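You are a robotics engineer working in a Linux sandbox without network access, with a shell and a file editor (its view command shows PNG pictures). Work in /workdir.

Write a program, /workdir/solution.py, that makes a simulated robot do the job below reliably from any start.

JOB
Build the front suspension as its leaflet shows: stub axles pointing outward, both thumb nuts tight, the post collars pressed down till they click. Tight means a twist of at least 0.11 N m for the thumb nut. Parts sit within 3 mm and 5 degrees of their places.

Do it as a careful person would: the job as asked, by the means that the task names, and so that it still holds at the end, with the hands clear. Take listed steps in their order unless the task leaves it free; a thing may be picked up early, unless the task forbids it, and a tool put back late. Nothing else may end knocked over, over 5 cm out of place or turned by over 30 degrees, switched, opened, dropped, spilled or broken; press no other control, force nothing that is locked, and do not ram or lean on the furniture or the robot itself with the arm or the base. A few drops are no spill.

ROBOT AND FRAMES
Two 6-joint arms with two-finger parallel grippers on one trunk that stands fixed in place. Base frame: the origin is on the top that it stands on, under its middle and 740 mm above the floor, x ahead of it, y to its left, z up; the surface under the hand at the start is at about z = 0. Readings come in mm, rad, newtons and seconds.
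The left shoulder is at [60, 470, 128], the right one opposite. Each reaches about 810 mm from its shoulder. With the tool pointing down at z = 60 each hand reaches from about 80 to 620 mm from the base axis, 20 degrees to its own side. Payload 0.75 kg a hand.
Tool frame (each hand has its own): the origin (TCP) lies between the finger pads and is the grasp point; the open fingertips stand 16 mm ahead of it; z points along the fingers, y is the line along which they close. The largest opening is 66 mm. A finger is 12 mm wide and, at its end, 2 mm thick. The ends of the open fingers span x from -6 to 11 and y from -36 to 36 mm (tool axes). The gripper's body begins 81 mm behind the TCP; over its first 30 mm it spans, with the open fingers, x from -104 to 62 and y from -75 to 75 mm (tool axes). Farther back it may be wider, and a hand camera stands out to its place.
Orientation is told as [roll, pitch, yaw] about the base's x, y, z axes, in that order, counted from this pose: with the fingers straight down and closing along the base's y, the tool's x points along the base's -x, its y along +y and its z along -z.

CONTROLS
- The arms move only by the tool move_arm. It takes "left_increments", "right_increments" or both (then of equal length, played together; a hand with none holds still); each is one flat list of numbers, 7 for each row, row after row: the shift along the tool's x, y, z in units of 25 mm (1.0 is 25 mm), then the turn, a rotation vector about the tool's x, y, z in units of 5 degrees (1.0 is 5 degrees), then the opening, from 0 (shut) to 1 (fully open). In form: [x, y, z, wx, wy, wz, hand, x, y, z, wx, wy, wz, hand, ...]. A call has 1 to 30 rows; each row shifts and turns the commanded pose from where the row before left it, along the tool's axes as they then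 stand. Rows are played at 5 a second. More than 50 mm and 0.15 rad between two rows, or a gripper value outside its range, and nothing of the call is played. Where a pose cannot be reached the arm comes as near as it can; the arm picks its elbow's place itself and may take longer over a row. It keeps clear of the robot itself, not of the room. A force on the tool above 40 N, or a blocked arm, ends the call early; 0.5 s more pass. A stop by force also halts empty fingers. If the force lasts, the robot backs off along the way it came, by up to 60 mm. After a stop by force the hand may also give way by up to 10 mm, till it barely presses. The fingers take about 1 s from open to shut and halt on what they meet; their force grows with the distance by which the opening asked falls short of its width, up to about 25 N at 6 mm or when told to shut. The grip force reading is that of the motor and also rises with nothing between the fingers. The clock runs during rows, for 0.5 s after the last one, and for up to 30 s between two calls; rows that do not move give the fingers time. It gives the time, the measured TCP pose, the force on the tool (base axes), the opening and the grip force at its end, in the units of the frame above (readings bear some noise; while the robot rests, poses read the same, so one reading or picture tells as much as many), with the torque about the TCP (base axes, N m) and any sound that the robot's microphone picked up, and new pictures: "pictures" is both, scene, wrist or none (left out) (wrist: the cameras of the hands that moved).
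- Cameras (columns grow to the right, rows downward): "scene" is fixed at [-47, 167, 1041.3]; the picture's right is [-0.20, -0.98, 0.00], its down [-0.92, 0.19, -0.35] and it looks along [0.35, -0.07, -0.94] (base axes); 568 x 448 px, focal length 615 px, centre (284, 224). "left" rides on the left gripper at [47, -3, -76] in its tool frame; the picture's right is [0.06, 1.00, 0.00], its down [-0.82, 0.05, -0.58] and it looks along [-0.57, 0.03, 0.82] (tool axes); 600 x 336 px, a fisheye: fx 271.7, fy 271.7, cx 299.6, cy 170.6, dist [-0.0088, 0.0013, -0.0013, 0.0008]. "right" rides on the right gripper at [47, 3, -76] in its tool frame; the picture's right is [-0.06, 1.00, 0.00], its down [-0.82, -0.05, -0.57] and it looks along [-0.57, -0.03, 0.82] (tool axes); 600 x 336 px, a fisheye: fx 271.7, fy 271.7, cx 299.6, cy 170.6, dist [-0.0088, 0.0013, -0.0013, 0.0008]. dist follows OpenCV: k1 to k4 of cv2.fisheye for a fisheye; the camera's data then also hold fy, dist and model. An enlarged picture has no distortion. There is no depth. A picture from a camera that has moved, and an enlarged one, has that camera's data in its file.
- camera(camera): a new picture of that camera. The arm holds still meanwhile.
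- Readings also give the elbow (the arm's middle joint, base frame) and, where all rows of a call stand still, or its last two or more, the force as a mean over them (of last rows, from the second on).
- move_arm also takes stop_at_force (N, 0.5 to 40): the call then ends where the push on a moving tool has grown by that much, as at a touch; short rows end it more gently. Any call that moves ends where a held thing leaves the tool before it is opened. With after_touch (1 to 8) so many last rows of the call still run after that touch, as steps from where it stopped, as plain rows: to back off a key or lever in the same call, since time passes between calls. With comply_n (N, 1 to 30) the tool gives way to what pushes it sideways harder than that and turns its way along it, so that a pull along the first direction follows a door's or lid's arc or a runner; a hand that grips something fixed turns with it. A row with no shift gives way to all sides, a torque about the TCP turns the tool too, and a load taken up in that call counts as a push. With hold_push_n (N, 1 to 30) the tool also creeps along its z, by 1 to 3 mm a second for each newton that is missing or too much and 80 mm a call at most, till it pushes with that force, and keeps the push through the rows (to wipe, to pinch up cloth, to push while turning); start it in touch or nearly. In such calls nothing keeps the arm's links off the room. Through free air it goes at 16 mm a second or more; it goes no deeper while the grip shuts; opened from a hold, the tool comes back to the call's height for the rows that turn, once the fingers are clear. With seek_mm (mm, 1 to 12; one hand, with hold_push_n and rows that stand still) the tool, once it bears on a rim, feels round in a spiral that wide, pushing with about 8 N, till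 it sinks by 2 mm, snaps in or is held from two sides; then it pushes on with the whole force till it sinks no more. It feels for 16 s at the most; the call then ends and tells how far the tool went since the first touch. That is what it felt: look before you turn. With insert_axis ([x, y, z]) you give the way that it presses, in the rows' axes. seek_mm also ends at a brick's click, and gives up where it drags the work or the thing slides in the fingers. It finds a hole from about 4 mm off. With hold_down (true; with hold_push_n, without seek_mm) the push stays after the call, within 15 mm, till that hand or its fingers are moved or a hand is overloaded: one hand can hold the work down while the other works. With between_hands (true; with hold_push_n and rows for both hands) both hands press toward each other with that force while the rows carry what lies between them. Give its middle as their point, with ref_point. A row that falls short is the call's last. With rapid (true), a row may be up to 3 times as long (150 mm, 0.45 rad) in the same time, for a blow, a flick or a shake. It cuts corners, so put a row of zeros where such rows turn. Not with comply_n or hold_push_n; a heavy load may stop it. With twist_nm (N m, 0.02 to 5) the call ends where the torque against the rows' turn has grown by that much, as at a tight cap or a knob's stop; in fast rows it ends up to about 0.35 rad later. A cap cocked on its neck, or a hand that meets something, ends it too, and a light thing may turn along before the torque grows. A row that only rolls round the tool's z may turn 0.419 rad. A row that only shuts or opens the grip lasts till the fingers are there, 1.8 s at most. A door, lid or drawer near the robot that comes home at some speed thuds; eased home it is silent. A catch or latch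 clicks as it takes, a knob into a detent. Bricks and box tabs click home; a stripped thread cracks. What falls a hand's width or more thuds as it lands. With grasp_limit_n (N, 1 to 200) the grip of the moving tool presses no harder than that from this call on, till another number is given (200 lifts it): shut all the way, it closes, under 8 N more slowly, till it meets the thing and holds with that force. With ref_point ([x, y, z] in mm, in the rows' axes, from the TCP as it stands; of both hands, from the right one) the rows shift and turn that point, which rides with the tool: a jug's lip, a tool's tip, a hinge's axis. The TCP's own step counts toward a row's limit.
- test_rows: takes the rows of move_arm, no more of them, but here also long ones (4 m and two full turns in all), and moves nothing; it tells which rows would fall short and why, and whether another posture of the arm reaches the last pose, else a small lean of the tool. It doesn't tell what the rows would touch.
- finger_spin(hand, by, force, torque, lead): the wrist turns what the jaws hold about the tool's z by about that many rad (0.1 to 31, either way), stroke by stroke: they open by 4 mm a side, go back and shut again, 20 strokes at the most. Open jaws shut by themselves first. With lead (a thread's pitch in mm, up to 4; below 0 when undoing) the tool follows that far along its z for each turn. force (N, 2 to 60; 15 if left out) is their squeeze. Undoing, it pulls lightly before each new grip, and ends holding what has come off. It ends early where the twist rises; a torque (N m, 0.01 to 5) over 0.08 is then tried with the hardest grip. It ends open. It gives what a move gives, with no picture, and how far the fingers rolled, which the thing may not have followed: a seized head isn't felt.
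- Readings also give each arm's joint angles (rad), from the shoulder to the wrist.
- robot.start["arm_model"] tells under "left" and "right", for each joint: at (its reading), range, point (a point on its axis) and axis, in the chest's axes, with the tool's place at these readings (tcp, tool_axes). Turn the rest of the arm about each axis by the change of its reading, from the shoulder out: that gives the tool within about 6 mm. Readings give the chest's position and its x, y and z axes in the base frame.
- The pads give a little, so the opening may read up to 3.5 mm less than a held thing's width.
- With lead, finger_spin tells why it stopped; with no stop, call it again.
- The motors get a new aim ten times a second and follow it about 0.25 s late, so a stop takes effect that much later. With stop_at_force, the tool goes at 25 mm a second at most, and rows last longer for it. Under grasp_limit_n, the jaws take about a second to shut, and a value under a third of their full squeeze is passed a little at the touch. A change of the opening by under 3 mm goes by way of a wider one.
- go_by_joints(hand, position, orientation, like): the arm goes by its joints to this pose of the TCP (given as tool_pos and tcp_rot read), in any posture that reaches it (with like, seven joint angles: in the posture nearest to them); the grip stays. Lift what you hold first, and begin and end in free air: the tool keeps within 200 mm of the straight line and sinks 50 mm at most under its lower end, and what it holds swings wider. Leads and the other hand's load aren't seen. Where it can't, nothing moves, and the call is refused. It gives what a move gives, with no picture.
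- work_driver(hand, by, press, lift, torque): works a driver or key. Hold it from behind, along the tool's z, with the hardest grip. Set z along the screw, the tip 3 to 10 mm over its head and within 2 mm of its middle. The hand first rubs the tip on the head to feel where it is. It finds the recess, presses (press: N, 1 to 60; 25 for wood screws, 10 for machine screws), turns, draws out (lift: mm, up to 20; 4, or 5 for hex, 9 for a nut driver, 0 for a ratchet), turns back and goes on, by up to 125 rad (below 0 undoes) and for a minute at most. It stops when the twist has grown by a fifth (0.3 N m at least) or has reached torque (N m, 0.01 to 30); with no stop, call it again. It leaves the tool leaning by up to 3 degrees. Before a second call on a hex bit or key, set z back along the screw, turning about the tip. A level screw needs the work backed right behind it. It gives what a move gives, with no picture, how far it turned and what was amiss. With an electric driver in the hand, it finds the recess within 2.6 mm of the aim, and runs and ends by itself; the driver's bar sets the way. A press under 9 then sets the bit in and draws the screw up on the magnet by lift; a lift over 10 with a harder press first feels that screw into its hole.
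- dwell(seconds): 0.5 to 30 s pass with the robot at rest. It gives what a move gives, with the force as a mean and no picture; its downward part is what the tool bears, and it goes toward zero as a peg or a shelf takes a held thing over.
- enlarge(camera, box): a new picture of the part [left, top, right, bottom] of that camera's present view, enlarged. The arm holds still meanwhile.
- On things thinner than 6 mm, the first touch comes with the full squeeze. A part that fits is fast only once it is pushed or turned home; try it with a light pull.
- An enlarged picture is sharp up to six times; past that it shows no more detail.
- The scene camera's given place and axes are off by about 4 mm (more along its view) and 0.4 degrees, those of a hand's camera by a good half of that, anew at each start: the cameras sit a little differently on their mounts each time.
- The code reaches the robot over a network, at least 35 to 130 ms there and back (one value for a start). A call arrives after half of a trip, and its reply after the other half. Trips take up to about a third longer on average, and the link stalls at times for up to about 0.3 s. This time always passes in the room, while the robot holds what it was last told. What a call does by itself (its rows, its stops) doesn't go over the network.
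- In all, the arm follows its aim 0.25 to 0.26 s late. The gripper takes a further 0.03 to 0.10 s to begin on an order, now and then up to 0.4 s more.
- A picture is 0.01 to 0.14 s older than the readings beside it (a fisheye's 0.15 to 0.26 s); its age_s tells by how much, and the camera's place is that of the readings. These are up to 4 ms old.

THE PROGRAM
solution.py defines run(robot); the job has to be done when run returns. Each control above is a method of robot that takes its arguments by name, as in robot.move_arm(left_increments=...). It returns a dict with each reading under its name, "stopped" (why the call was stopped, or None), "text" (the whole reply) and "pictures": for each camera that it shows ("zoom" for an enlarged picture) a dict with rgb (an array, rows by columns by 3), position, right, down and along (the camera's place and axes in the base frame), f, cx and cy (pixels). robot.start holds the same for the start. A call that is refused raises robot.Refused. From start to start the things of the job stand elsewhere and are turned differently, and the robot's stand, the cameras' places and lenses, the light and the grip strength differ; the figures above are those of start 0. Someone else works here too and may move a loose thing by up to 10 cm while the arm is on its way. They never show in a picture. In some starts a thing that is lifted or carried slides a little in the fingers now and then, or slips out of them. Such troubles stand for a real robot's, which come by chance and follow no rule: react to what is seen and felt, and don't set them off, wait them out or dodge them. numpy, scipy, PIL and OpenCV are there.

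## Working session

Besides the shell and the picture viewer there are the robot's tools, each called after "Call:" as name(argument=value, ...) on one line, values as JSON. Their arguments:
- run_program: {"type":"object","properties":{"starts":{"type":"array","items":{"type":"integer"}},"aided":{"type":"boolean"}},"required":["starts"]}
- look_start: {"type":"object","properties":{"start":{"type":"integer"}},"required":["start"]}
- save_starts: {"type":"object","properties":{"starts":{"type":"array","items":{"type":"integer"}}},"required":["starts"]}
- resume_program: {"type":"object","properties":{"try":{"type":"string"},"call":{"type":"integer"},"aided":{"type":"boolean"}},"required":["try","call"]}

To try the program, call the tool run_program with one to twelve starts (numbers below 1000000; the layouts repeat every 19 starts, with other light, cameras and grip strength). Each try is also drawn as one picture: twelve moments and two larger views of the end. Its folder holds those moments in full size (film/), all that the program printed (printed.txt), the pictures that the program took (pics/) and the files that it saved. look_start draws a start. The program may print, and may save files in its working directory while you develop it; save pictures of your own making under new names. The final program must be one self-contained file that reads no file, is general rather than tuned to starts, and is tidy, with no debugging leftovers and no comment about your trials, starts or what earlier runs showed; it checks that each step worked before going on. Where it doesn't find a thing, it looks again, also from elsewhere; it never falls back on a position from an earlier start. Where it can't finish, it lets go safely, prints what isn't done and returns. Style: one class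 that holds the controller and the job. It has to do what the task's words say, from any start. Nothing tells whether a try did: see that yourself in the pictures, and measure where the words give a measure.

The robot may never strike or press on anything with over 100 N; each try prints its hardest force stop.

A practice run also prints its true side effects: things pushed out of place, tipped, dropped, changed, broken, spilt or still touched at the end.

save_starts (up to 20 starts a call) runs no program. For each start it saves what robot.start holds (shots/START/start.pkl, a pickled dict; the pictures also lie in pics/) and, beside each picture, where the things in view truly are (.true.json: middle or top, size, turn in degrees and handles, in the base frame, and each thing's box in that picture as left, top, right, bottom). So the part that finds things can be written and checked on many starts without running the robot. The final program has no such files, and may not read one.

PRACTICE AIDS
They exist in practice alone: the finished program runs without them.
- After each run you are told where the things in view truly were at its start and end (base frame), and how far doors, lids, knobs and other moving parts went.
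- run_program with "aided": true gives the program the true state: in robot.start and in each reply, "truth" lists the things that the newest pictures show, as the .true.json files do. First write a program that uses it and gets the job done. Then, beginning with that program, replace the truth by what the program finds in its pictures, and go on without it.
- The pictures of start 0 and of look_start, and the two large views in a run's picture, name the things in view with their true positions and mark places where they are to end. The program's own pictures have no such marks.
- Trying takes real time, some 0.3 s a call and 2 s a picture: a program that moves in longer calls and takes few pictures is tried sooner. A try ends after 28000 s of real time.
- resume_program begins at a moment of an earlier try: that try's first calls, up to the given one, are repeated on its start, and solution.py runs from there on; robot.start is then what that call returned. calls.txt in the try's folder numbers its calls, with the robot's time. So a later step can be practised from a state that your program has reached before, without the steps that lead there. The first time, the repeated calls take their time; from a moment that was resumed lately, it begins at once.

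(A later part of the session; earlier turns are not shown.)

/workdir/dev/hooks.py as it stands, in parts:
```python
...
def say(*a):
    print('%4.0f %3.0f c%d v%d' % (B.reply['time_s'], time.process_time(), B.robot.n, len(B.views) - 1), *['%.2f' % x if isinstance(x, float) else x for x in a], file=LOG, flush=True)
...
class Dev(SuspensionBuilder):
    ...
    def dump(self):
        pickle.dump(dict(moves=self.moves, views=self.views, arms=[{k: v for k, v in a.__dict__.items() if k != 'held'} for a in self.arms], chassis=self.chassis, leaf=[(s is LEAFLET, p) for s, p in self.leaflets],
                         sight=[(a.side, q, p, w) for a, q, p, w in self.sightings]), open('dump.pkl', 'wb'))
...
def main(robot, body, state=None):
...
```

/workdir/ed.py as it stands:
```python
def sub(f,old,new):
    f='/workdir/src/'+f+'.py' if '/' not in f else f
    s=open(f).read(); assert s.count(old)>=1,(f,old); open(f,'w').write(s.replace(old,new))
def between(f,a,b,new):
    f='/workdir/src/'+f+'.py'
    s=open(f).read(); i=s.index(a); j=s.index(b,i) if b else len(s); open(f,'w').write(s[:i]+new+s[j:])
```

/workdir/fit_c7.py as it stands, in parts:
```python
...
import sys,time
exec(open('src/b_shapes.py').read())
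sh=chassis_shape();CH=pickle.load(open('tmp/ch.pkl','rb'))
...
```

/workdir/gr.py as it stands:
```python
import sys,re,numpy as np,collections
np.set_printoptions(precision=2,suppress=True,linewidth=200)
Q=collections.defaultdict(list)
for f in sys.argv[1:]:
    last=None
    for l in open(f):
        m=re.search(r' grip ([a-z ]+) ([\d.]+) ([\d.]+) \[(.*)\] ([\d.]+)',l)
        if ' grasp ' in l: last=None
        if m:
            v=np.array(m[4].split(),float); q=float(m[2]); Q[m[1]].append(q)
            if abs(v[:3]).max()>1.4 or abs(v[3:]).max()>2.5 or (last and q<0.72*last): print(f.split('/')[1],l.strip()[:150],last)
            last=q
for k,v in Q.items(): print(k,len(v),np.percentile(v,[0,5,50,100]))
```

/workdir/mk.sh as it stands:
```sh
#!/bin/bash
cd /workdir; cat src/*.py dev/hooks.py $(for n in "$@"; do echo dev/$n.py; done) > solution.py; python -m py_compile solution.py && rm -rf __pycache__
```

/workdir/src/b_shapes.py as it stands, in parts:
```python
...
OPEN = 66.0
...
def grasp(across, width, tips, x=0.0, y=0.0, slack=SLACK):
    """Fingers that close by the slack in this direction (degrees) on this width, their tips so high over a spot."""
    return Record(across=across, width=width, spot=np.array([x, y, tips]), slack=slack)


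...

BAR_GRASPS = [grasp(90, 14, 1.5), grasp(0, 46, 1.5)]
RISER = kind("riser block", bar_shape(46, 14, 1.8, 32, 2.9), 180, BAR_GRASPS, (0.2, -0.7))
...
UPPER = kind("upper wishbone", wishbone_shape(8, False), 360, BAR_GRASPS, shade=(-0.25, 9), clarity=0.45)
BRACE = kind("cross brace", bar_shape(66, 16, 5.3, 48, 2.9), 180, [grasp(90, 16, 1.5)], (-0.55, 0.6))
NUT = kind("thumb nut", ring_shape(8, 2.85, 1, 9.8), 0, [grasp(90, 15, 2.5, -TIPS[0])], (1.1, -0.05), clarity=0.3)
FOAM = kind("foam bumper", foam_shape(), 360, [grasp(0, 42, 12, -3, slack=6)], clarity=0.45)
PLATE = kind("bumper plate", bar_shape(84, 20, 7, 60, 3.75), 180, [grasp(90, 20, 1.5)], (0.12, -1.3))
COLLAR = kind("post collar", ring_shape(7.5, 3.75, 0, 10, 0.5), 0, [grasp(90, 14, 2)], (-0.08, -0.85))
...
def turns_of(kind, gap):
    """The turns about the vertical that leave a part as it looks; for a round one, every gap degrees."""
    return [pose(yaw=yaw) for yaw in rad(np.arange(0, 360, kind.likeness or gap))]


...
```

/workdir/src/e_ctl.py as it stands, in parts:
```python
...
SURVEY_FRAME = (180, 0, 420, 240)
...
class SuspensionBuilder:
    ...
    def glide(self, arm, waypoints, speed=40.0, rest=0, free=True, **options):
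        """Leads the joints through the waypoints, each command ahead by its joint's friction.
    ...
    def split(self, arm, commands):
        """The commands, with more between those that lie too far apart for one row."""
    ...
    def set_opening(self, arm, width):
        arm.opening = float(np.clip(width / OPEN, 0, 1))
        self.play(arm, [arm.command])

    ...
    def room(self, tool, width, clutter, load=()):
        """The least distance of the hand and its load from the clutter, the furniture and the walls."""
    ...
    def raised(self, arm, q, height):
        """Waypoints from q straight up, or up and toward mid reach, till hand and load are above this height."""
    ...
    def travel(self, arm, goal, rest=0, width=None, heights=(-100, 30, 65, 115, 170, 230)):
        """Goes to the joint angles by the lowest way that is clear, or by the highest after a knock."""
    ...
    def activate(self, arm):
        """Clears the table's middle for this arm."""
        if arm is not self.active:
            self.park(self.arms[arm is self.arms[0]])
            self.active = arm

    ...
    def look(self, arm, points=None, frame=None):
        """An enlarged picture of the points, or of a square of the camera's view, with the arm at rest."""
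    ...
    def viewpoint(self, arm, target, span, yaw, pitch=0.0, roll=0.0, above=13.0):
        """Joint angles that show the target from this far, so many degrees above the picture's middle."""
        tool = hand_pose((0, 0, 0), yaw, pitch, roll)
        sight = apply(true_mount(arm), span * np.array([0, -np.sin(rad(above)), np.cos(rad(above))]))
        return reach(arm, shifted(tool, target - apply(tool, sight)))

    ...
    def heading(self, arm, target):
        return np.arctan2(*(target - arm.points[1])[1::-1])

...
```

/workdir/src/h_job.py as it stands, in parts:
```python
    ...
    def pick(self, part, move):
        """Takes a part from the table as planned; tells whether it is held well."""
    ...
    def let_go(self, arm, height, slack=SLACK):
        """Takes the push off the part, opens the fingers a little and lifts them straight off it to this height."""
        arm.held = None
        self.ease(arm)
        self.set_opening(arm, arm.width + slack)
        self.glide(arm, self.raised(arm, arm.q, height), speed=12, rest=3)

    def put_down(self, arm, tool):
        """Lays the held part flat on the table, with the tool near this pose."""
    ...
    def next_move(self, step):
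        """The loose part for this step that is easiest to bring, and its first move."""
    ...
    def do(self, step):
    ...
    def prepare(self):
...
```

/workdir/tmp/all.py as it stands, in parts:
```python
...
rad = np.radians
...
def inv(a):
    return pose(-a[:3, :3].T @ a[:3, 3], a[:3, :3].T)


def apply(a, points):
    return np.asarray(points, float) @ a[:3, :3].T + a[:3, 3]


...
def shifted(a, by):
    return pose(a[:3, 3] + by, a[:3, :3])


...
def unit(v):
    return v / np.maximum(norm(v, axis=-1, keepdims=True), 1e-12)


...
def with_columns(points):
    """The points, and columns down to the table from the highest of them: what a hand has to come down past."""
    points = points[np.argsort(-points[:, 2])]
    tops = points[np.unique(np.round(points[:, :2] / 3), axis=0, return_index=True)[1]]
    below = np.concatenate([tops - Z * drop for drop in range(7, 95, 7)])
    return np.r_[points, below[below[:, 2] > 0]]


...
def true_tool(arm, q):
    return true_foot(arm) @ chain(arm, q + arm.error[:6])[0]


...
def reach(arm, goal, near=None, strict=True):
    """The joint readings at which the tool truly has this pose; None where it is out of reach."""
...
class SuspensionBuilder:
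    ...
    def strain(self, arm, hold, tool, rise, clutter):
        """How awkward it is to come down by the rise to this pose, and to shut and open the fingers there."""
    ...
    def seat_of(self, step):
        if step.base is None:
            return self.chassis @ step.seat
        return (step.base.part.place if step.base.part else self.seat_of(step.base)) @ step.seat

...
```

```bash
cd /workdir; grep -B4 -A6 "slipped" runs/022_start49/log.txt runs/022_start55/log.txt | cut -c1-200; grep -B8 -A6 "not on its pins" runs/022_start56/log.txt | cut -c1-200; python gr.py runs/029*/log.txt runs/026*/log.txt | cut -c1-190
```

```text
runs/022_start49/log.txt- 703 102 c352 v91 grasp 13.30 [-0.79 -0.65 -1.9  -0.16 -0.21  0.04] 27.90
runs/022_start49/log.txt- 705 102 c354 v92 grip upper wishbone 0.59 272.22 [-0.02 -0.05 -0.32  0.31  1.03  0.98] 13.30
runs/022_start49/log.txt- 708 103 c355 v92 STOP move_arm stopped in row 10 (left hand): the held thing left the tool; the commanded pose is now the measured one []
runs/022_start49/log.txt- 708 103 c355 v92 SOUND ['heard: thud'] {}
runs/022_start49/log.txt: 708 103 c355 v92 LOST LookupError('the upper wishbone slipped out of the hand') [284.79  94.5  138.88]
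--
runs/022_start55/log.txt- 183  55 c68 v27 grip riser block 0.66 235.59 [-0.03  0.01 -0.01 -0.07  0.29 -0.02] 12.70
runs/022_start55/log.txt- 186  55 c70 v27 engage 0 0 [0.26 0.29 2.85 0.26 0.3  2.82]
runs/022_start55/log.txt- 187  55 c71 v27 sink 5 [-0.89 -0.5  -4.33 -0.89 -0.47 -4.29] [11.65, -14.83, 2.82]
runs/022_start55/log.txt- 190  55 c72 v27 STOP move_arm stopped in row 12 (left hand): the held thing left the tool; the commanded pose is now the measured one []
runs/022_start55/log.txt: 190  55 c72 v27 LOST LookupError('the riser block slipped out of the hand') [370.15  40.21 100.04]
runs/022_start55/log.txt- 232  77 c88 v33 surveyed; missing []
runs/022_start55/log.txt- 232  77 c88 v33 plan riser block [ 138.16 -144.6     0.  ] right 0.44 0.00 True
runs/022_start55/log.txt- 243  78 c91 v34 inspect riser block 0.63 [ 0.29 -0.94 -0.43] [-0.58  0.09 -0.32 -0.01  0.08  0.11]
runs/022_start55/log.txt- 250  78 c96 v34 grasp 13.30 [-0.2   0.11  0.25  0.21  0.18  0.05] 27.20
runs/022_start55/log.txt- 252  78 c98 v35 grip riser block 0.70 238.10 [ 0.04  0.11  0.36 -0.22 -0.06 -0.02] 13.30
runs/022_start55/log.txt- 255  78 c100 v36 grip riser block 0.69 237.80 [-0.01  0.01 -0.01 -0.13  0.05 -0.01] 13.30
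 923 127 c463 v101 stroke 6 [ 0.11  0.47 11.76] 15.00 [ 0.5   0.33 11.86] -2.08 15.00 False
 940 127 c473 v101 STOP move_arm stopped in row 3 (right hand): the torque grew by the amount asked; the commanded pose is now the measured one []
 940 127 c473 v101 seated 2.04 [ 0.27 -0.    8.86]
 942 127 c474 v101 STOP move_arm stopped in row 5 (right hand): the torque grew by the amount asked; the commanded pose is now the measured one []
 943 127 c475 v101 STOP move_arm stopped in row 4 (right hand): the torque grew by the amount asked; the commanded pose is now the measured one []
 943 127 c475 v101 more True
 943 127 c475 v101 stroke 7 [0.16 0.09 8.87] 4.80 [ 0.55 -0.24  8.87] 1.80 4.80 True
 947 127 c479 v102 check thumb nut 0.07 142.98 [-0.16  0.72  0.36 -0.41  0.07  0.34] [0.06 0.04] 0.05
 947 127 c479 v102 LOST LookupError('the thumb nut is not on its pins') [287.53  32.13 123.81]
 979 142 c492 v107 surveyed; missing []
 979 143 c492 v107 plan thumb nut [150.86 211.22   0.  ] left 0.00 0.00 False
 985 143 c494 v108 inspect thumb nut 0.39 [ 1.54 -0.18 -1.2 ] [-0.09 -0.71  0.49 -0.02  0.1   0.65]
 994 143 c500 v108 grasp 14.60 [ 0.89 -0.75 -1.46  0.36 -0.    0.34] 32.80
 995 143 c502 v109 grip thumb nut 0.36 105.70 [ 0.09  0.05 -0.27 -0.12  0.3  -0.02] 14.60
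1002 144 c504 v110 chassis 0.70 646.82 [ 0.04  0.46  0.44  0.1  -0.14  0.02]
029_start59 158  34 c82 v23 grip riser block 0.19 241.81 [ 4.99 -0.29  3.87 -0.14  5.37 -0.75] 13.20 0.13 0.19 0.23
029_start59 169  34 c91 v24 grip riser block 0.27 236.91 [-4.91  0.28  2.32 -0.33  0.78 -0.97] 13.20 0.15 0.27 0.19
029_start59 628  61 c380 v70 grip kingpin spring 0.41 98.15 [-0.96  0.09  0.49 -0.74 -3.81 -0.01] 10.90 0.41 0.44 None
029_start60 571  67 c315 v64 grip kingpin spring 0.40 90.38 [-2.19 -0.12  4.41 -0.06 -1.74 -0.02] 10.70 0.30 0.40 0.51
029_start62 435  51 c244 v50 grip right steering block 0.54 294.98 [-0.1  -0.05  4.85  0.01 -1.64  0.13] 13.30 0.20 0.54 0.43
029_start63 644  87 c371 v74 grip kingpin spring 0.46 99.05 [-0.21 -0.16  0.49 -1.02 -3.1   0.02] 10.80 0.46 0.48 None
029_start63 674  88 c390 v77 grip kingpin spring 0.51 98.75 [-0.69 -0.04  0.21 -0.61 -2.76  0.01] 10.80 0.51 0.43 None
029_start65 407  74 c218 v49 grip lower wishbone 0.57 408.55 [-0.56 -0.13  1.52  0.21 -0.26  0.43] 13.30 0.57 0.58 None
029_start65 693  94 c395 v79 grip kingpin spring 0.42 99.60 [-0.63 -0.15 -0.24  0.26 -3.17 -0.  ] 11.00 0.42 0.36 None
029_start65 814 103 c475 v94 grip upper wishbone 0.34 297.43 [ 1.62  0.07  0.69  0.81  8.26 -1.06] 13.30 0.34 0.39 0.58
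029_start66 455  45 c267 v53 grip kingpin spring 0.36 95.86 [-0.11  0.05  0.58  0.14 -1.12 -0.02] 10.80 0.36 0.35 0.53
029_start67 521  53 c294 v58 grip kingpin spring 0.45 96.45 [-0.05  0.1   0.44 -0.29 -3.16  0.01] 10.70 0.45 0.47 None
029_start67 573  59 c326 v65 grip kingpin spring 0.46 96.45 [-0.3   0.15  0.17 -0.34 -2.84 -0.04] 10.70 0.46 0.35 None
029_start67 602  60 c344 v68 grip kingpin spring 0.48 96.45 [-0.92  0.04  0.63  0.02 -3.55 -0.03] 10.70 0.48 0.39 None
029_start70 326  47 c176 v37 grip riser block 0.56 235.34 [-0.08 -0.    1.61  0.02  1.28 -0.01] 12.90 0.56 0.60 0.66
029_start70 544  59 c301 v56 grip left steering block 0.46 253.97 [ 0.23 -0.04  2.64 -0.02 -1.41  0.07] 13.30 0.46 0.47 0.47
029_start70 767  78 c432 v76 grip kingpin spring 0.44 93.57 [-0.59  0.08  0.67 -0.71 -3.43  0.03] 10.60 0.44 0.51 None
029_start72 478  61 c279 v57 grip kingpin spring 0.40 97.30 [-0.03  0.06  0.04 -0.86 -3.52 -0.02] 10.80 0.40 0.40 None
029_start72 532  66 c312 v64 grip kingpin spring 0.35 97.90 [-0.37  0.17 -0.51 -0.34 -2.84  0.02] 10.80 0.35 0.29 None
029_start72 566  68 c331 v67 grip kingpin spring 0.49 95.86 [-0.82 -0.04  0.75 -0.54 -4.1   0.02] 10.80 0.49 0.41 None
029_start73 185  37 c92 v25 grip kingpin spring 0.51 100.79 [-0.77  0.12  0.24  0.08 -3.78 -0.04] 10.90 0.51 0.37 None
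029_start73 374  49 c207 v45 grip lower wishbone 0.46 459.80 [ 0.36  0.17  1.41 -0.91 -0.16  0.11] 13.40 0.46 0.46 0.55
029_start73 547  58 c315 v61 grip kingpin spring 0.46 99.34 [-0.46  0.09 -0.34  0.11 -3.4  -0.02] 10.90 0.46 0.37 None
029_start73 602  62 c350 v68 grip kingpin spring 0.52 99.35 [-0.71  0.11  0.09 -0.   -3.66  0.05] 10.90 0.52 0.46 None
029_start74 234  38 c118 v29 grip riser block 0.62 239.45 [0.14 0.   1.88 0.13 0.23 0.21] 13.20 0.62 0.63 0.62
029_start74 486  51 c272 v53 grip kingpin spring 0.45 96.71 [ 0.13 -0.03  0.27 -1.16 -3.04 -0.02] 10.80 0.45 0.45 None
029_start74 545  55 c309 v60 grip kingpin spring 0.41 96.71 [-0.37  0.08  0.33  0.15 -2.95  0.01] 10.80 0.41 0.40 None
029_start75 646  80 c354 v73 grip kingpin spring 0.48 98.75 [-0.78 -0.04  0.13 -0.56 -3.4  -0.  ] 10.80 0.48 0.45 None
026_start58 586  87 c315 v66 grip kingpin spring 0.40 97.90 [ 0.2   0.14  0.37 -1.18 -2.6   0.02] 10.80 0.40 0.28 None
026_start58 640  92 c348 v73 grip kingpin spring 0.52 97.90 [ 0.02  0.19 -0.4  -0.1  -2.89  0.04] 10.80 0.52 0.38 None
026_start58 673  93 c368 v76 grip kingpin spring 0.58 98.75 [-0.51  0.04 -0.51  0.04 -4.08 -0.  ] 10.80 0.58 0.49 None
026_start58 1394 146 c762 v119 grip thumb nut 0.25 106.48 [-2.67  0.17  0.   -0.16  0.37 -0.13] 14.60 0.08 0.25 None
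026_start64 785 123 c436 v92 grip kingpin spring 0.40 97.30 [-0.53  0.08 -0.15 -0.44 -3.24 -0.01] 10.90 0.40 0.38 None
026_start64 816 124 c455 v95 grip kingpin spring 0.34 96.45 [-0.51 -0.16  0.45 -0.18 -3.21  0.02] 10.70 0.34 0.41 None
riser block 60 [0.19 0.54 0.64 0.71]
lower wishbone 71 [0.43 0.45 0.52 0.68]
left steering block 38 [0.39 0.4  0.47 0.56]
right steering block 34 [0.39 0.43 0.47 0.57]
kingpin spring 73 [0.34 0.36 0.45 0.58]
upper wishbone 70 [0.34 0.49 0.57 0.63]
cross brace 28 [0.56 0.58 0.66 0.74]
thumb nut 58 [0.23 0.28 0.34 0.39]
foam bumper 25 [0.59 0.6  0.64 0.67]
bumper plate 29 [0.55 0.55 0.61 0.66]
post collar 52 [0.5  0.56 0.63 0.75]
```

```bash
cd /workdir; python - <<'E'
from ed import *
sub('b_shapes','[grasp(90, 14, 1.5), grasp(0, 46, 1.5)]','[grasp(90, 14, 0.8), grasp(0, 46, 0.8)]')
sub('b_shapes','[grasp(90, 16, 1.5)]','[grasp(90, 16, 0.8)]')
sub('b_shapes','[grasp(90, 20, 1.5)]','[grasp(90, 20, 0.8)]')
E
cat > dev/x_drop.py <<'E'
import json
START = int(os.getcwd().split('start')[-1])
RNG = np.random.default_rng(START)
def truth(b):
    T = {}
    for cam in ('scene', b.active.side):
        for t in b.robot.camera(camera=cam)['truth']: T[(t['name'], *t['centre'])] = t
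    return list(T.values())
def mount(b, arm, step, hold):
    part, clutter = arm.held, with_columns(b.clutter())
    kind, seat = part.kind, b.seat_of(step)
    spin = min(turns_of(kind, 10), key=lambda spin: b.strain(arm, hold, seat @ spin @ hold.tool, step.entry + 6, clutter))
    tool = seat @ spin @ inv(arm.grip)
    hover = reach(arm, shifted(tool, Z * (step.entry + 12) - 10 * unit(tool[:3, 0] * [1, 1, 0])), strict=False)
    now, goal = true_tool(arm, arm.q), true_tool(arm, hover)
    back = RNG.choice([0, 0, 20, 40, 70])
    q = reach(arm, shifted(goal, unit((now - goal)[:3, 3] * [1, 1, 0]) * back + Z * 15 * (back > 0)), hover, strict=False)
    b.travel(arm, q, rest=1)
    held = true_tool(arm, arm.q) @ arm.grip
    arm.held = None; part.place = None
    b.set_opening(arm, arm.width + 6)
    b.glide(arm, b.raised(arm, arm.q, 120), speed=20, rest=3)
    target = np.r_[apply(held, kind.middle)[:2], 15]; first = len(b.views); clutter = b.clutter()
    b.tag = 'drop'
    for yaw, pitches in ((0, (20, 10, 0, 30)), (1.2, (-5, 5, -15, 15)), (-1.2, (-5, 5, -15, 15)), (0, (-15, -5))):
        for pitch in pitches:
            q = b.viewpoint(arm, target, 300, b.heading(arm, target) + yaw, rad(pitch), above=12)
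            if q is not None and b.room(true_tool(arm, q), OPEN, clutter) > 25:
                b.travel(arm, q, rest=3, width=OPEN); b.look(arm, frame=SURVEY_FRAME); break
    b.tag = ''
    T = truth(b)
    DROPS.append(dict(kind=kind.name, held=held, views=list(range(first, len(b.views))), truth=T, back=back))
    pickle.dump(DROPS, open('drops.pkl', 'wb'))
    say('DROP', kind.name, held[:3, 3], back, [(t['centre'], t['tilt']) for t in T if t['name'] == kind.name])
    b.dropped = True
DROPS = []
def body(b):
    b.prepare()
    k0 = [0, 0, 2, 2, 4, 4, 6, 8, 8, 10, 11, 13][START % 12]
    steps = b.steps
    for step in steps[:k0]:
        b.do(step)
    Dev.mount = mount
    for step in steps[k0:k0 + 5]:
        b.dropped = False
        for _ in range(3):
            part, move = b.next_move(step)
            if move is None: break
            b.activate(move.arm)
            try:
                if b.pick(part, move) and move.stop is None: b.mount(move.arm, step, move.hold)
                if move.arm.held: b.put_down(move.arm, move.tool if move.stop is None else move.stop)
            except LookupError as e:
                say('LOST', repr(e)); b.let_go(b.active, 110); break
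            if b.dropped: break
def run(robot): main(robot, body)
E
./mk.sh x_drop
```

```text
(no output)
```

Call:
run_program(starts=[76,77,78,79,80,81,82,83,84,85,86,87], aided=true)

```text
start 76: the program ran to its end; ended at 705 s after 358 calls; force stops 0; side effects: none; picture: runs/031_start76/film.png
truly, at the start (base frame, mm): riser block middle [455.0, -25.0, 4.0], turned -156.0 degrees; lower wishbone middle [97.0, 193.0, 23.0], turned -140.0 degrees; left steering block middle [449.0, 202.0, 9.0], turned -7.0 degrees; kingpin spring middle [272.0, 158.0, 6.0], turned 146.0 degrees; upper wishbone middle [241.0, 309.0, 4.0], turned 114.0 degrees; riser block middle [167.0, 46.0, 4.0], turned 73.0 degrees; lower wishbone middle [147.0, -146.0, 23.0], turned 80.0 degrees; right steering block middle [376.0, 251.0, 9.0], turned -177.0 degrees; kingpin spring middle [225.0, -118.0, 6.0], turned 126.0 degrees; upper wishbone middle [301.0, -81.0, 4.0], turned -94.0 degrees; cross brace middle [382.0, -6.0, 4.0], turned 152.0 degrees; foam bumper middle [364.0, 453.0, 11.0], turned -143.0 degrees; bumper plate middle [447.0, -138.0, 4.0], turned 63.0 degrees; thumb nut middle [311.0, 253.0, 6.0], turned 179.0 degrees; post collar middle [233.0, 127.0, 5.0], turned 0.0 degrees; thumb nut middle [213.0, -6.0, 6.0], turned -18.0 degrees
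truly, at the end (base frame, mm): riser block middle [367.0, 134.0, 27.0], turned -90.0 degrees; lower wishbone middle [367.0, 163.0, 53.0], turned 90.0 degrees; left steering block middle [466.0, 260.0, 9.0], turned -10.0 degrees; kingpin spring middle [251.0, 336.0, 6.0], turned 163.0 degrees; upper wishbone middle [342.0, 212.0, 4.0], turned 98.0 degrees; riser block middle [367.0, 86.0, 27.0], turned 90.0 degrees; lower wishbone middle [366.0, 57.0, 53.0], turned -91.0 degrees; right steering block middle [389.0, 26.0, 16.0], turned 99.0 degrees; kingpin spring middle [356.0, 17.0, 6.0], turned 136.0 degrees; upper wishbone middle [301.0, -81.0, 4.0], turned -94.0 degrees; cross brace middle [362.0, -145.0, 4.0], turned 180.0 degrees; foam bumper middle [364.0, 453.0, 11.0], turned -143.0 degrees; bumper plate middle [447.0, -138.0, 4.0], turned 63.0 degrees; thumb nut middle [311.0, 253.0, 6.0], turned 179.0 degrees; post collar middle [233.0, 127.0, 5.0], turned 0.0 degrees; thumb nut middle [213.0, -6.0, 6.0], turned -18.0 degrees
wall 1316 cpu 144

start 77: the program ran to its end; ended at 812 s after 424 calls; force stops 0; side effects: none; picture: runs/031_start77/film.png
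truly, at the start (base frame, mm): riser block middle [461.0, 72.0, 4.0], turned -92.0 degrees; lower wishbone middle [383.0, 167.0, 23.0], turned -116.0 degrees; left steering block middle [174.0, 99.0, 9.0], turned 27.0 degrees; kingpin spring middle [350.0, 357.0, 6.0], turned -80.0 degrees; upper wishbone middle [269.0, 225.0, 4.0], turned 73.0 degrees; riser block middle [165.0, 20.0, 4.0], turned 65.0 degrees; lower wishbone middle [91.0, -141.0, 23.0], turned -38.0 degrees; right steering block middle [368.0, -159.0, 9.0], turned -44.0 degrees; kingpin spring middle [279.0, -68.0, 6.0], turned 45.0 degrees; upper wishbone middle [217.0, -172.0, 4.0], turned -117.0 degrees; cross brace middle [397.0, -327.0, 4.0], turned -57.0 degrees; foam bumper middle [530.0, 319.0, 11.0], turned 16.0 degrees; bumper plate middle [457.0, -60.0, 4.0], turned -65.0 degrees; thumb nut middle [226.0, 39.0, 6.0], turned -109.0 degrees; post collar middle [278.0, 136.0, 5.0], turned -107.0 degrees; thumb nut middle [180.0, -94.0, 6.0], turned -98.0 degrees
truly, at the end (base frame, mm): riser block middle [367.0, 34.0, 27.0], turned 90.0 degrees; lower wishbone middle [367.0, 63.0, 53.0], turned 90.0 degrees; left steering block middle [381.0, 67.0, 47.0], turned 123.0 degrees; kingpin spring middle [324.0, -78.0, 6.0], turned -157.0 degrees; upper wishbone middle [267.0, 172.0, 10.0], turned -63.0 degrees; riser block middle [367.0, -14.0, 27.0], turned 90.0 degrees; lower wishbone middle [367.0, -43.0, 53.0], turned -90.0 degrees; right steering block middle [374.0, -110.0, 9.0], turned -88.0 degrees; kingpin spring middle [293.0, 133.0, 6.0], turned -31.0 degrees; upper wishbone middle [217.0, -172.0, 4.0], turned -117.0 degrees; cross brace middle [397.0, -327.0, 4.0], turned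 -57.0 degrees; foam bumper middle [530.0, 319.0, 11.0], turned 16.0 degrees; bumper plate middle [457.0, -60.0, 4.0], turned -65.0 degrees; thumb nut middle [226.0, 39.0, 6.0], turned -109.0 degrees; post collar middle [278.0, 136.0, 5.0], turned -107.0 degrees; thumb nut middle [180.0, -94.0, 6.0], turned -98.0 degrees
wall 1493 cpu 149

start 78: the program ran to its end; ended at 1065 s after 523 calls; force stops 0; side effects: none; picture: runs/031_start78/film.png
truly, at the start (base frame, mm): riser block middle [266.0, 117.0, 4.0], turned 97.0 degrees; lower wishbone middle [355.0, 218.0, 23.0], turned 158.0 degrees; left steering block middle [166.0, 111.0, 9.0], turned 115.0 degrees; kingpin spring middle [236.0, 205.0, 6.0], turned 102.0 degrees; upper wishbone middle [316.0, 359.0, 4.0], turned 63.0 degrees; riser block middle [164.0, -37.0, 4.0], turned -20.0 degrees; lower wishbone middle [136.0, -125.0, 23.0], turned 99.0 degrees; right steering block middle [419.0, -73.0, 9.0], turned 110.0 degrees; kingpin spring middle [265.0, 16.0, 6.0], turned -48.0 degrees; upper wishbone middle [343.0, -164.0, 4.0], turned -94.0 degrees; cross brace middle [454.0, -209.0, 4.0], turned 86.0 degrees; foam bumper middle [441.0, 272.0, 11.0], turned -82.0 degrees; bumper plate middle [306.0, -37.0, 4.0], turned 12.0 degrees; thumb nut middle [211.0, 260.0, 6.0], turned -87.0 degrees; post collar middle [222.0, 44.0, 5.0], turned -105.0 degrees; thumb nut middle [182.0, 41.0, 6.0], turned -27.0 degrees
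truly, at the end (base frame, mm): riser block middle [367.0, 134.0, 27.0], turned 90.0 degrees; lower wishbone middle [367.0, 163.0, 53.0], turned 90.0 degrees; left steering block middle [374.0, 205.0, 46.0], turned -60.0 degrees; upper wishbone middle [429.0, 177.0, 7.0], turned 0.0 degrees; riser block middle [367.0, 86.0, 27.0], turned 90.0 degrees; lower wishbone middle [367.0, 57.0, 53.0], turned -90.0 degrees; right steering block middle [379.0, 20.0, 46.0], turned -91.0 degrees; kingpin spring middle [354.0, 38.0, 6.0], turned 164.0 degrees; upper wishbone middle [312.0, 38.0, 18.0], turned -79.0 degrees; cross brace middle [422.0, 114.0, 7.0], turned 90.0 degrees; foam bumper middle [441.0, 272.0, 11.0], turned -82.0 degrees; bumper plate middle [306.0, -37.0, 4.0], turned 12.0 degrees; thumb nut middle [210.0, 260.0, 6.0], turned -85.0 degrees; post collar middle [222.0, 44.0, 5.0], turned -105.0 degrees; thumb nut middle [182.0, 41.0, 6.0], turned -27.0 degrees; post collar middle [187.0, 183.0, 5.0], turned -101.0 degrees
wall 1868 cpu 241

start 79: the program ran to its end; ended at 1574 s after 734 calls; force stops 0; side effects: none; picture: runs/031_start79/film.png
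truly, at the start (base frame, mm): riser block middle [71.0, 107.0, 4.0], turned -134.0 degrees; lower wishbone middle [190.0, 304.0, 23.0], turned 120.0 degrees; left steering block middle [211.0, 169.0, 9.0], turned 136.0 degrees; kingpin spring middle [157.0, -76.0, 6.0], turned 51.0 degrees; upper wishbone middle [309.0, 198.0, 4.0], turned 107.0 degrees; riser block middle [84.0, -50.0, 4.0], turned 19.0 degrees; lower wishbone middle [75.0, -149.0, 23.0], turned 34.0 degrees; right steering block middle [260.0, -275.0, 9.0], turned -74.0 degrees; kingpin spring middle [390.0, 121.0, 6.0], turned -22.0 degrees; upper wishbone middle [348.0, -251.0, 4.0], turned -69.0 degrees; cross brace middle [387.0, -87.0, 4.0], turned 75.0 degrees; foam bumper middle [490.0, 351.0, 11.0], turned 145.0 degrees; bumper plate middle [273.0, -105.0, 4.0], turned -35.0 degrees; thumb nut middle [213.0, 25.0, 6.0], turned 5.0 degrees; post collar middle [207.0, -91.0, 5.0], turned -90.0 degrees; thumb nut middle [190.0, -156.0, 6.0], turned -121.0 degrees
truly, at the end (base frame, mm): riser block middle [317.0, -14.0, 27.0], turned 90.0 degrees; lower wishbone middle [317.0, 63.0, 53.0], turned 90.0 degrees; left steering block middle [322.0, 105.0, 46.0], turned -56.0 degrees; kingpin spring middle [318.0, -72.0, 58.0], turned 64.0 degrees; upper wishbone middle [328.0, 108.0, 25.0], turned 121.0 degrees; riser block middle [317.0, 34.0, 27.0], turned 90.0 degrees; lower wishbone middle [317.0, -43.0, 53.0], turned -90.0 degrees; right steering block middle [326.0, -83.0, 46.0], turned -109.0 degrees; kingpin spring middle [318.0, 93.0, 58.0], turned -2.0 degrees; upper wishbone middle [292.0, -115.0, 10.0], turned -40.0 degrees; cross brace middle [427.0, -63.0, 8.0], turned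 91.0 degrees; foam bumper middle [490.0, 351.0, 11.0], turned 145.0 degrees; bumper plate middle [264.0, -140.0, 4.0], turned 179.0 degrees; thumb nut middle [415.0, 58.0, 8.0], turned -129.0 degrees; post collar middle [207.0, -91.0, 5.0], turned -90.0 degrees; thumb nut middle [291.0, -63.0, 6.0], turned -129.0 degrees
wall 2491 cpu 472

start 80: the program ran to its end; ended at 975 s after 535 calls; force stops 0; side effects: none; picture: runs/031_start80/film.png
truly, at the start (base frame, mm): riser block middle [273.0, 192.0, 4.0], turned 109.0 degrees; lower wishbone middle [37.0, 244.0, 23.0], turned -89.0 degrees; left steering block middle [104.0, 210.0, 9.0], turned -127.0 degrees; kingpin spring middle [334.0, -107.0, 6.0], turned 98.0 degrees; upper wishbone middle [296.0, 363.0, 4.0], turned 58.0 degrees; riser block middle [194.0, -5.0, 4.0], turned 18.0 degrees; lower wishbone middle [269.0, -89.0, 23.0], turned -106.0 degrees; right steering block middle [388.0, -80.0, 9.0], turned 131.0 degrees; kingpin spring middle [424.0, -278.0, 6.0], turned 172.0 degrees; upper wishbone middle [236.0, -209.0, 4.0], turned -68.0 degrees; cross brace middle [360.0, -179.0, 4.0], turned -76.0 degrees; foam bumper middle [463.0, 381.0, 11.0], turned -100.0 degrees; bumper plate middle [412.0, -198.0, 4.0], turned 90.0 degrees; thumb nut middle [281.0, 279.0, 6.0], turned 8.0 degrees; post collar middle [201.0, 90.0, 5.0], turned 74.0 degrees; thumb nut middle [95.0, -98.0, 6.0], turned -19.0 degrees
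truly, at the end (base frame, mm): riser block middle [317.0, 84.0, 27.0], turned 90.0 degrees; lower wishbone middle [317.0, 7.0, 53.0], turned -90.0 degrees; left steering block middle [330.0, 148.0, 46.0], turned -101.0 degrees; kingpin spring middle [317.0, 143.0, 58.0], turned 27.0 degrees; upper wishbone middle [304.0, 183.0, 4.0], turned 59.0 degrees; riser block middle [317.0, 36.0, 27.0], turned 90.0 degrees; lower wishbone middle [317.0, 113.0, 53.0], turned 90.0 degrees; right steering block middle [328.0, -31.0, 46.0], turned -93.0 degrees; kingpin spring middle [317.0, -22.0, 58.0], turned -140.0 degrees; upper wishbone middle [317.0, -35.0, 40.0], turned -86.0 degrees; cross brace middle [380.0, 61.0, 16.0], turned 137.0 degrees; foam bumper middle [463.0, 381.0, 11.0], turned -100.0 degrees; bumper plate middle [412.0, -198.0, 4.0], turned 90.0 degrees; thumb nut middle [433.0, 126.0, 8.0], turned 47.0 degrees; post collar middle [201.0, 90.0, 5.0], turned 74.0 degrees; post collar middle [177.0, -90.0, 5.0], turned -59.0 degrees
wall 1722 cpu 189

start 81: the program ran to its end; ended at 975 s after 533 calls; force stops 0; side effects: none; picture: runs/031_start81/film.png
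truly, at the start (base frame, mm): riser block middle [373.0, 160.0, 4.0], turned 20.0 degrees; lower wishbone middle [169.0, 284.0, 23.0], turned -168.0 degrees; left steering block middle [107.0, 128.0, 9.0], turned 49.0 degrees; kingpin spring middle [389.0, -68.0, 6.0], turned 109.0 degrees; upper wishbone middle [354.0, 262.0, 4.0], turned 58.0 degrees; riser block middle [211.0, -251.0, 4.0], turned 171.0 degrees; lower wishbone middle [264.0, 109.0, 23.0], turned -139.0 degrees; right steering block middle [335.0, -175.0, 9.0], turned -171.0 degrees; kingpin spring middle [175.0, 148.0, 6.0], turned 177.0 degrees; upper wishbone middle [326.0, -272.0, 4.0], turned -59.0 degrees; cross brace middle [457.0, -231.0, 4.0], turned 170.0 degrees; foam bumper middle [316.0, 392.0, 11.0], turned -161.0 degrees; bumper plate middle [462.0, -334.0, 4.0], turned -149.0 degrees; thumb nut middle [61.0, 68.0, 6.0], turned -23.0 degrees; post collar middle [177.0, -76.0, 5.0], turned -58.0 degrees; thumb nut middle [233.0, -131.0, 6.0], turned -178.0 degrees
truly, at the end (base frame, mm): riser block middle [317.0, 34.0, 27.0], turned 90.0 degrees; lower wishbone middle [317.0, -43.0, 53.0], turned -90.0 degrees; left steering block middle [329.0, 100.0, 46.0], turned -90.0 degrees; kingpin spring middle [317.0, -73.0, 58.0], turned 78.0 degrees; upper wishbone middle [317.0, 63.0, 69.0], turned 90.0 degrees; riser block middle [317.0, -14.0, 27.0], turned 90.0 degrees; lower wishbone middle [317.0, 63.0, 53.0], turned 90.0 degrees; right steering block middle [329.0, -80.0, 46.0], turned -91.0 degrees; kingpin spring middle [317.0, 92.0, 58.0], turned 47.0 degrees; upper wishbone middle [317.0, -43.0, 69.0], turned -90.0 degrees; cross brace middle [280.0, 18.0, 27.0],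 turned -22.0 degrees; foam bumper middle [161.0, 1.0, 11.0], turned -75.0 degrees; bumper plate middle [291.0, -54.0, 18.0], turned -78.0 degrees; post collar middle [177.0, -76.0, 5.0], turned -58.0 degrees; post collar middle [138.0, -31.0, 5.0], turned 156.0 degrees; front suspension leaflet middle [532.0, 30.0, 133.0], turned -91.0 degrees
wall 1664 cpu 156

start 82: the program ran to its end; ended at 1282 s after 656 calls; force stops 0; side effects: none; picture: runs/031_start82/film.png
truly, at the start (base frame, mm): riser block middle [263.0, -8.0, 4.0], turned -23.0 degrees; lower wishbone middle [380.0, 169.0, 23.0], turned 118.0 degrees; left steering block middle [273.0, 381.0, 9.0], turned -45.0 degrees; kingpin spring middle [160.0, 206.0, 6.0], turned -21.0 degrees; upper wishbone middle [263.0, 208.0, 4.0], turned 108.0 degrees; riser block middle [443.0, -50.0, 4.0], turned -129.0 degrees; lower wishbone middle [62.0, -111.0, 23.0], turned -133.0 degrees; right steering block middle [325.0, 84.0, 9.0], turned -52.0 degrees; kingpin spring middle [455.0, 0.0, 6.0], turned -17.0 degrees; upper wishbone middle [320.0, -302.0, 4.0], turned -83.0 degrees; cross brace middle [164.0, -174.0, 4.0], turned 171.0 degrees; foam bumper middle [457.0, 281.0, 11.0], turned -17.0 degrees; bumper plate middle [368.0, -135.0, 4.0], turned 168.0 degrees; thumb nut middle [152.0, 58.0, 6.0], turned 94.0 degrees; post collar middle [194.0, 87.0, 5.0], turned -62.0 degrees; thumb nut middle [338.0, -196.0, 6.0], turned 164.0 degrees
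truly, at the end (base frame, mm): riser block middle [367.0, 34.0, 27.0], turned 90.0 degrees; lower wishbone middle [367.0, 63.0, 53.0], turned 90.0 degrees; left steering block middle [379.0, 100.0, 46.0], turned -89.0 degrees; kingpin spring middle [367.0, -71.0, 57.0], turned 29.0 degrees; upper wishbone middle [367.0, 63.0, 69.0], turned 90.0 degrees; riser block middle [367.0, -14.0, 27.0], turned 90.0 degrees; lower wishbone middle [367.0, -43.0, 53.0], turned -90.0 degrees; right steering block middle [379.0, -80.0, 46.0], turned -90.0 degrees; kingpin spring middle [367.0, 93.0, 57.0], turned 146.0 degrees; upper wishbone middle [367.0, -43.0, 69.0], turned -90.0 degrees; cross brace middle [383.0, 10.0, 78.0], turned -90.0 degrees; foam bumper middle [273.0, 65.0, 21.0], turned -130.0 degrees; bumper plate middle [348.0, -72.0, 7.0], turned -68.0 degrees; thumb nut middle [388.0, 119.0, 6.0], turned 128.0 degrees; post collar middle [194.0, 87.0, 5.0], turned -62.0 degrees; thumb nut middle [87.0, -134.0, 8.0], turned -167.0 degrees
wall 2207 cpu 258

start 83: the program ran to its end; ended at 1712 s after 938 calls; force stops 0; side effects: none; picture: runs/031_start83/film.png
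truly, at the start (base frame, mm): riser block middle [269.0, 125.0, 4.0], turned 120.0 degrees; lower wishbone middle [455.0, -39.0, 23.0], turned -99.0 degrees; left steering block middle [386.0, -70.0, 9.0], turned -114.0 degrees; kingpin spring middle [307.0, 303.0, 6.0], turned -159.0 degrees; upper wishbone middle [314.0, 204.0, 4.0], turned 122.0 degrees; riser block middle [165.0, -27.0, 4.0], turned -48.0 degrees; lower wishbone middle [171.0, -168.0, 23.0], turned 160.0 degrees; right steering block middle [326.0, -135.0, 9.0], turned -89.0 degrees; kingpin spring middle [300.0, -84.0, 6.0], turned 12.0 degrees; upper wishbone middle [347.0, -244.0, 4.0], turned -89.0 degrees; cross brace middle [441.0, -183.0, 4.0], turned -158.0 degrees; foam bumper middle [418.0, 379.0, 11.0], turned -150.0 degrees; bumper plate middle [394.0, 130.0, 4.0], turned -3.0 degrees; thumb nut middle [203.0, 217.0, 6.0], turned -65.0 degrees; post collar middle [220.0, 91.0, 5.0], turned 143.0 degrees; thumb nut middle [235.0, -100.0, 6.0], turned -89.0 degrees
truly, at the end (base frame, mm): riser block middle [367.0, 34.0, 27.0], turned 90.0 degrees; lower wishbone middle [367.0, 63.0, 53.0], turned 90.0 degrees; left steering block middle [378.0, 100.0, 47.0], turned -90.0 degrees; kingpin spring middle [367.0, -72.0, 59.0], turned -106.0 degrees; upper wishbone middle [367.0, 63.0, 70.0], turned 90.0 degrees; riser block middle [367.0, -14.0, 27.0], turned -90.0 degrees; lower wishbone middle [367.0, -43.0, 53.0], turned -90.0 degrees; right steering block middle [379.0, -79.0, 47.0], turned -90.0 degrees; kingpin spring middle [366.0, 92.0, 59.0], turned -60.0 degrees; upper wishbone middle [367.0, -42.0, 70.0], turned -90.0 degrees; cross brace middle [383.0, 10.0, 78.0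], turned 90.0 degrees; foam bumper middle [328.0, 45.0, 44.0], turned -98.0 degrees; bumper plate middle [207.0, -2.0, 4.0], turned -44.0 degrees; thumb nut middle [383.0, -14.0, 87.0], turned -161.0 degrees; post collar middle [267.0, -272.0, 8.0], turned 78.0 degrees; thumb nut middle [383.0, 34.0, 87.0], turned -40.0 degrees
wall 2710 cpu 193

start 84: the program ran to its end; ended at 590 s after 261 calls; force stops 0; side effects: none; picture: runs/031_start84/film.png
truly, at the start (base frame, mm): riser block middle [233.0, 173.0, 4.0], turned 5.0 degrees; lower wishbone middle [-29.0, 125.0, 23.0], turned -174.0 degrees; left steering block middle [291.0, 119.0, 9.0], turned -26.0 degrees; kingpin spring middle [184.0, 187.0, 6.0], turned -129.0 degrees; upper wishbone middle [209.0, 279.0, 4.0], turned 70.0 degrees; riser block middle [17.0, -240.0, 4.0], turned -171.0 degrees; lower wishbone middle [147.0, -310.0, 23.0], turned -123.0 degrees; right steering block middle [183.0, -190.0, 9.0], turned -175.0 degrees; kingpin spring middle [162.0, -89.0, 6.0], turned -179.0 degrees; upper wishbone middle [324.0, -184.0, 4.0], turned -100.0 degrees; cross brace middle [257.0, -88.0, 4.0], turned -171.0 degrees; foam bumper middle [326.0, 386.0, 11.0], turned -79.0 degrees; bumper plate middle [452.0, -247.0, 4.0], turned -14.0 degrees; post collar middle [179.0, 104.0, 5.0], turned -120.0 degrees; thumb nut middle [245.0, -276.0, 6.0], turned 156.0 degrees; post collar middle [103.0, -57.0, 5.0], turned -113.0 degrees
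truly, at the end (base frame, mm): riser block middle [263.0, 103.0, 7.0], turned -98.0 degrees; lower wishbone middle [292.0, 184.0, 36.0], turned 60.0 degrees; left steering block middle [305.0, 100.0, 9.0], turned -120.0 degrees; kingpin spring middle [184.0, 187.0, 6.0], turned -129.0 degrees; upper wishbone middle [209.0, 279.0, 4.0], turned 70.0 degrees; riser block middle [247.0, -42.0, 9.0], turned 90.0 degrees; lower wishbone middle [282.0, -112.0, 28.0], turned -90.0 degrees; right steering block middle [183.0, -190.0, 9.0], turned -175.0 degrees; kingpin spring middle [162.0, -89.0, 6.0], turned -179.0 degrees; upper wishbone middle [324.0, -184.0, 4.0], turned -100.0 degrees; cross brace middle [257.0, -88.0, 4.0], turned -171.0 degrees; foam bumper middle [326.0, 386.0, 11.0], turned -79.0 degrees; bumper plate middle [452.0, -247.0, 4.0], turned -14.0 degrees; thumb nut middle [64.0, 65.0, 6.0], turned -2.0 degrees; post collar middle [179.0, 104.0, 5.0], turned -120.0 degrees; thumb nut middle [245.0, -276.0, 6.0], turned 156.0 degrees
wall 1174 cpu 145

start 85: the program ran to its end; ended at 531 s after 237 calls; force stops 0; side effects: none; picture: runs/031_start85/film.png
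truly, at the start (base frame, mm): riser block middle [315.0, 142.0, 4.0], turned -100.0 degrees; lower wishbone middle [218.0, 169.0, 23.0], turned 180.0 degrees; kingpin spring middle [238.0, -72.0, 6.0], turned 32.0 degrees; upper wishbone middle [398.0, 217.0, 4.0], turned 90.0 degrees; riser block middle [386.0, -129.0, 4.0], turned -14.0 degrees; lower wishbone middle [136.0, -242.0, 23.0], turned -42.0 degrees; right steering block middle [397.0, 91.0, 9.0], turned -67.0 degrees; kingpin spring middle [189.0, -159.0, 6.0], turned 101.0 degrees; upper wishbone middle [254.0, -261.0, 4.0], turned -107.0 degrees; cross brace middle [241.0, -365.0, 4.0], turned -12.0 degrees; foam bumper middle [510.0, 341.0, 11.0], turned -100.0 degrees; bumper plate middle [385.0, -220.0, 4.0], turned -146.0 degrees; thumb nut middle [103.0, -26.0, 6.0], turned -150.0 degrees; post collar middle [182.0, 10.0, 5.0], turned 162.0 degrees; thumb nut middle [149.0, -159.0, 6.0], turned 68.0 degrees; post collar middle [262.0, -153.0, 5.0], turned -92.0 degrees
truly, at the end (base frame, mm): riser block middle [324.0, 139.0, 7.0], turned -62.0 degrees; lower wishbone middle [290.0, 131.0, 27.0], turned 92.0 degrees; left steering block middle [366.0, 104.0, 3.0], turned 132.0 degrees; kingpin spring middle [238.0, -72.0, 6.0], turned 32.0 degrees; upper wishbone middle [398.0, 217.0, 4.0], turned 90.0 degrees; riser block middle [294.0, 82.0, 7.0], turned 62.0 degrees; lower wishbone middle [321.0, -180.0, 16.0], turned 135.0 degrees; right steering block middle [397.0, 91.0, 9.0], turned -67.0 degrees; kingpin spring middle [189.0, -159.0, 6.0], turned 101.0 degrees; upper wishbone middle [254.0, -261.0, 4.0], turned -107.0 degrees; cross brace middle [241.0, -365.0, 4.0], turned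 -12.0 degrees; foam bumper middle [510.0, 341.0, 11.0], turned -100.0 degrees; bumper plate middle [385.0, -220.0, 4.0], turned -146.0 degrees; thumb nut middle [103.0, -26.0, 6.0], turned -150.0 degrees; post collar middle [182.0, 10.0, 5.0], turned 162.0 degrees; thumb nut middle [149.0, -159.0, 6.0], turned 68.0 degrees
wall 1142 cpu 162

start 86: the program ran to its end; ended at 623 s after 293 calls; force stops 0; side effects: none; picture: runs/031_start86/film.png
truly, at the start (base frame, mm): riser block middle [401.0, 274.0, 4.0], turned -95.0 degrees; lower wishbone middle [208.0, 337.0, 23.0], turned 118.0 degrees; left steering block middle [239.0, 91.0, 9.0], turned 26.0 degrees; kingpin spring middle [170.0, 246.0, 6.0], turned -69.0 degrees; upper wishbone middle [275.0, 224.0, 4.0], turned 82.0 degrees; riser block middle [442.0, 110.0, 4.0], turned 94.0 degrees; lower wishbone middle [386.0, -121.0, 23.0], turned -38.0 degrees; right steering block middle [522.0, -309.0, 9.0], turned 140.0 degrees; kingpin spring middle [272.0, 157.0, 6.0], turned -18.0 degrees; upper wishbone middle [360.0, -300.0, 4.0], turned -98.0 degrees; cross brace middle [396.0, -210.0, 4.0], turned -68.0 degrees; foam bumper middle [429.0, 383.0, 11.0], turned -117.0 degrees; bumper plate middle [244.0, -256.0, 4.0], turned 177.0 degrees; thumb nut middle [331.0, 178.0, 6.0], turned 119.0 degrees; post collar middle [253.0, -14.0, 5.0], turned -90.0 degrees; thumb nut middle [238.0, -108.0, 6.0], turned -148.0 degrees
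truly, at the end (base frame, mm): riser block middle [367.0, -14.0, 27.0], turned -90.0 degrees; lower wishbone middle [345.0, -14.0, 52.0], turned -122.0 degrees; left steering block middle [184.0, 116.0, 9.0], turned 20.0 degrees; kingpin spring middle [170.0, 246.0, 6.0], turned -69.0 degrees; upper wishbone middle [275.0, 224.0, 4.0], turned 82.0 degrees; riser block middle [367.0, 34.0, 27.0], turned -90.0 degrees; lower wishbone middle [318.0, 262.0, 25.0], turned 75.0 degrees; right steering block middle [379.0, -89.0, 9.0], turned -90.0 degrees; kingpin spring middle [361.0, 90.0, 6.0], turned -83.0 degrees; upper wishbone middle [360.0, -300.0, 4.0], turned -98.0 degrees; cross brace middle [396.0, -210.0, 4.0], turned -68.0 degrees; foam bumper middle [429.0, 383.0, 11.0], turned -117.0 degrees; bumper plate middle [244.0, -256.0, 4.0], turned 177.0 degrees; thumb nut middle [331.0, 178.0, 6.0], turned 119.0 degrees; post collar middle [253.0, -14.0, 5.0], turned -90.0 degrees; thumb nut middle [238.0, -108.0, 6.0], turned -148.0 degrees
wall 1161 cpu 127

start 87: the program ran to its end; ended at 633 s after 317 calls; force stops 0; side effects: none; picture: runs/031_start87/film.png
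truly, at the start (base frame, mm): riser block middle [208.0, 87.0, 4.0], turned 154.0 degrees; lower wishbone middle [378.0, 284.0, 23.0], turned -131.0 degrees; left steering block middle [220.0, 385.0, 9.0], turned 85.0 degrees; kingpin spring middle [414.0, 155.0, 6.0], turned -27.0 degrees; upper wishbone middle [288.0, 363.0, 4.0], turned 90.0 degrees; riser block middle [285.0, 28.0, 4.0], turned 121.0 degrees; lower wishbone middle [195.0, -202.0, 23.0], turned 6.0 degrees; right steering block middle [194.0, -117.0, 9.0], turned -132.0 degrees; kingpin spring middle [391.0, -146.0, 6.0], turned 56.0 degrees; upper wishbone middle [321.0, -105.0, 4.0], turned -75.0 degrees; cross brace middle [108.0, 27.0, 4.0], turned -152.0 degrees; foam bumper middle [447.0, 422.0, 11.0], turned 12.0 degrees; bumper plate middle [380.0, 84.0, 4.0], turned 93.0 degrees; thumb nut middle [75.0, 172.0, 6.0], turned -160.0 degrees; post collar middle [240.0, 274.0, 5.0], turned 175.0 degrees; thumb nut middle [156.0, 86.0, 6.0], turned 149.0 degrees
truly, at the end (base frame, mm): riser block middle [317.0, 184.0, 27.0], turned -90.0 degrees; lower wishbone middle [343.0, 302.0, 23.0], turned 89.0 degrees; left steering block middle [354.0, 251.0, 3.0], turned -154.0 degrees; kingpin spring middle [318.0, 260.0, 6.0], turned 114.0 degrees; upper wishbone middle [288.0, 363.0, 4.0], turned 90.0 degrees; riser block middle [317.0, 136.0, 27.0], turned -90.0 degrees; lower wishbone middle [304.0, 42.0, 23.0], turned -65.0 degrees; right steering block middle [305.0, 27.0, 17.0], turned -90.0 degrees; kingpin spring middle [391.0, -146.0, 6.0], turned 56.0 degrees; upper wishbone middle [321.0, -105.0, 4.0], turned -75.0 degrees; cross brace middle [108.0, 27.0, 4.0], turned -152.0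 degrees; foam bumper middle [447.0, 422.0, 11.0], turned 12.0 degrees; bumper plate middle [194.0, -5.0, 4.0], turned 180.0 degrees; thumb nut middle [75.0, 172.0, 6.0], turned -160.0 degrees; post collar middle [240.0, 274.0, 5.0], turned 175.0 degrees; thumb nut middle [156.0, 86.0, 6.0], turned 149.0 degrees
wall 1202 cpu 134
```

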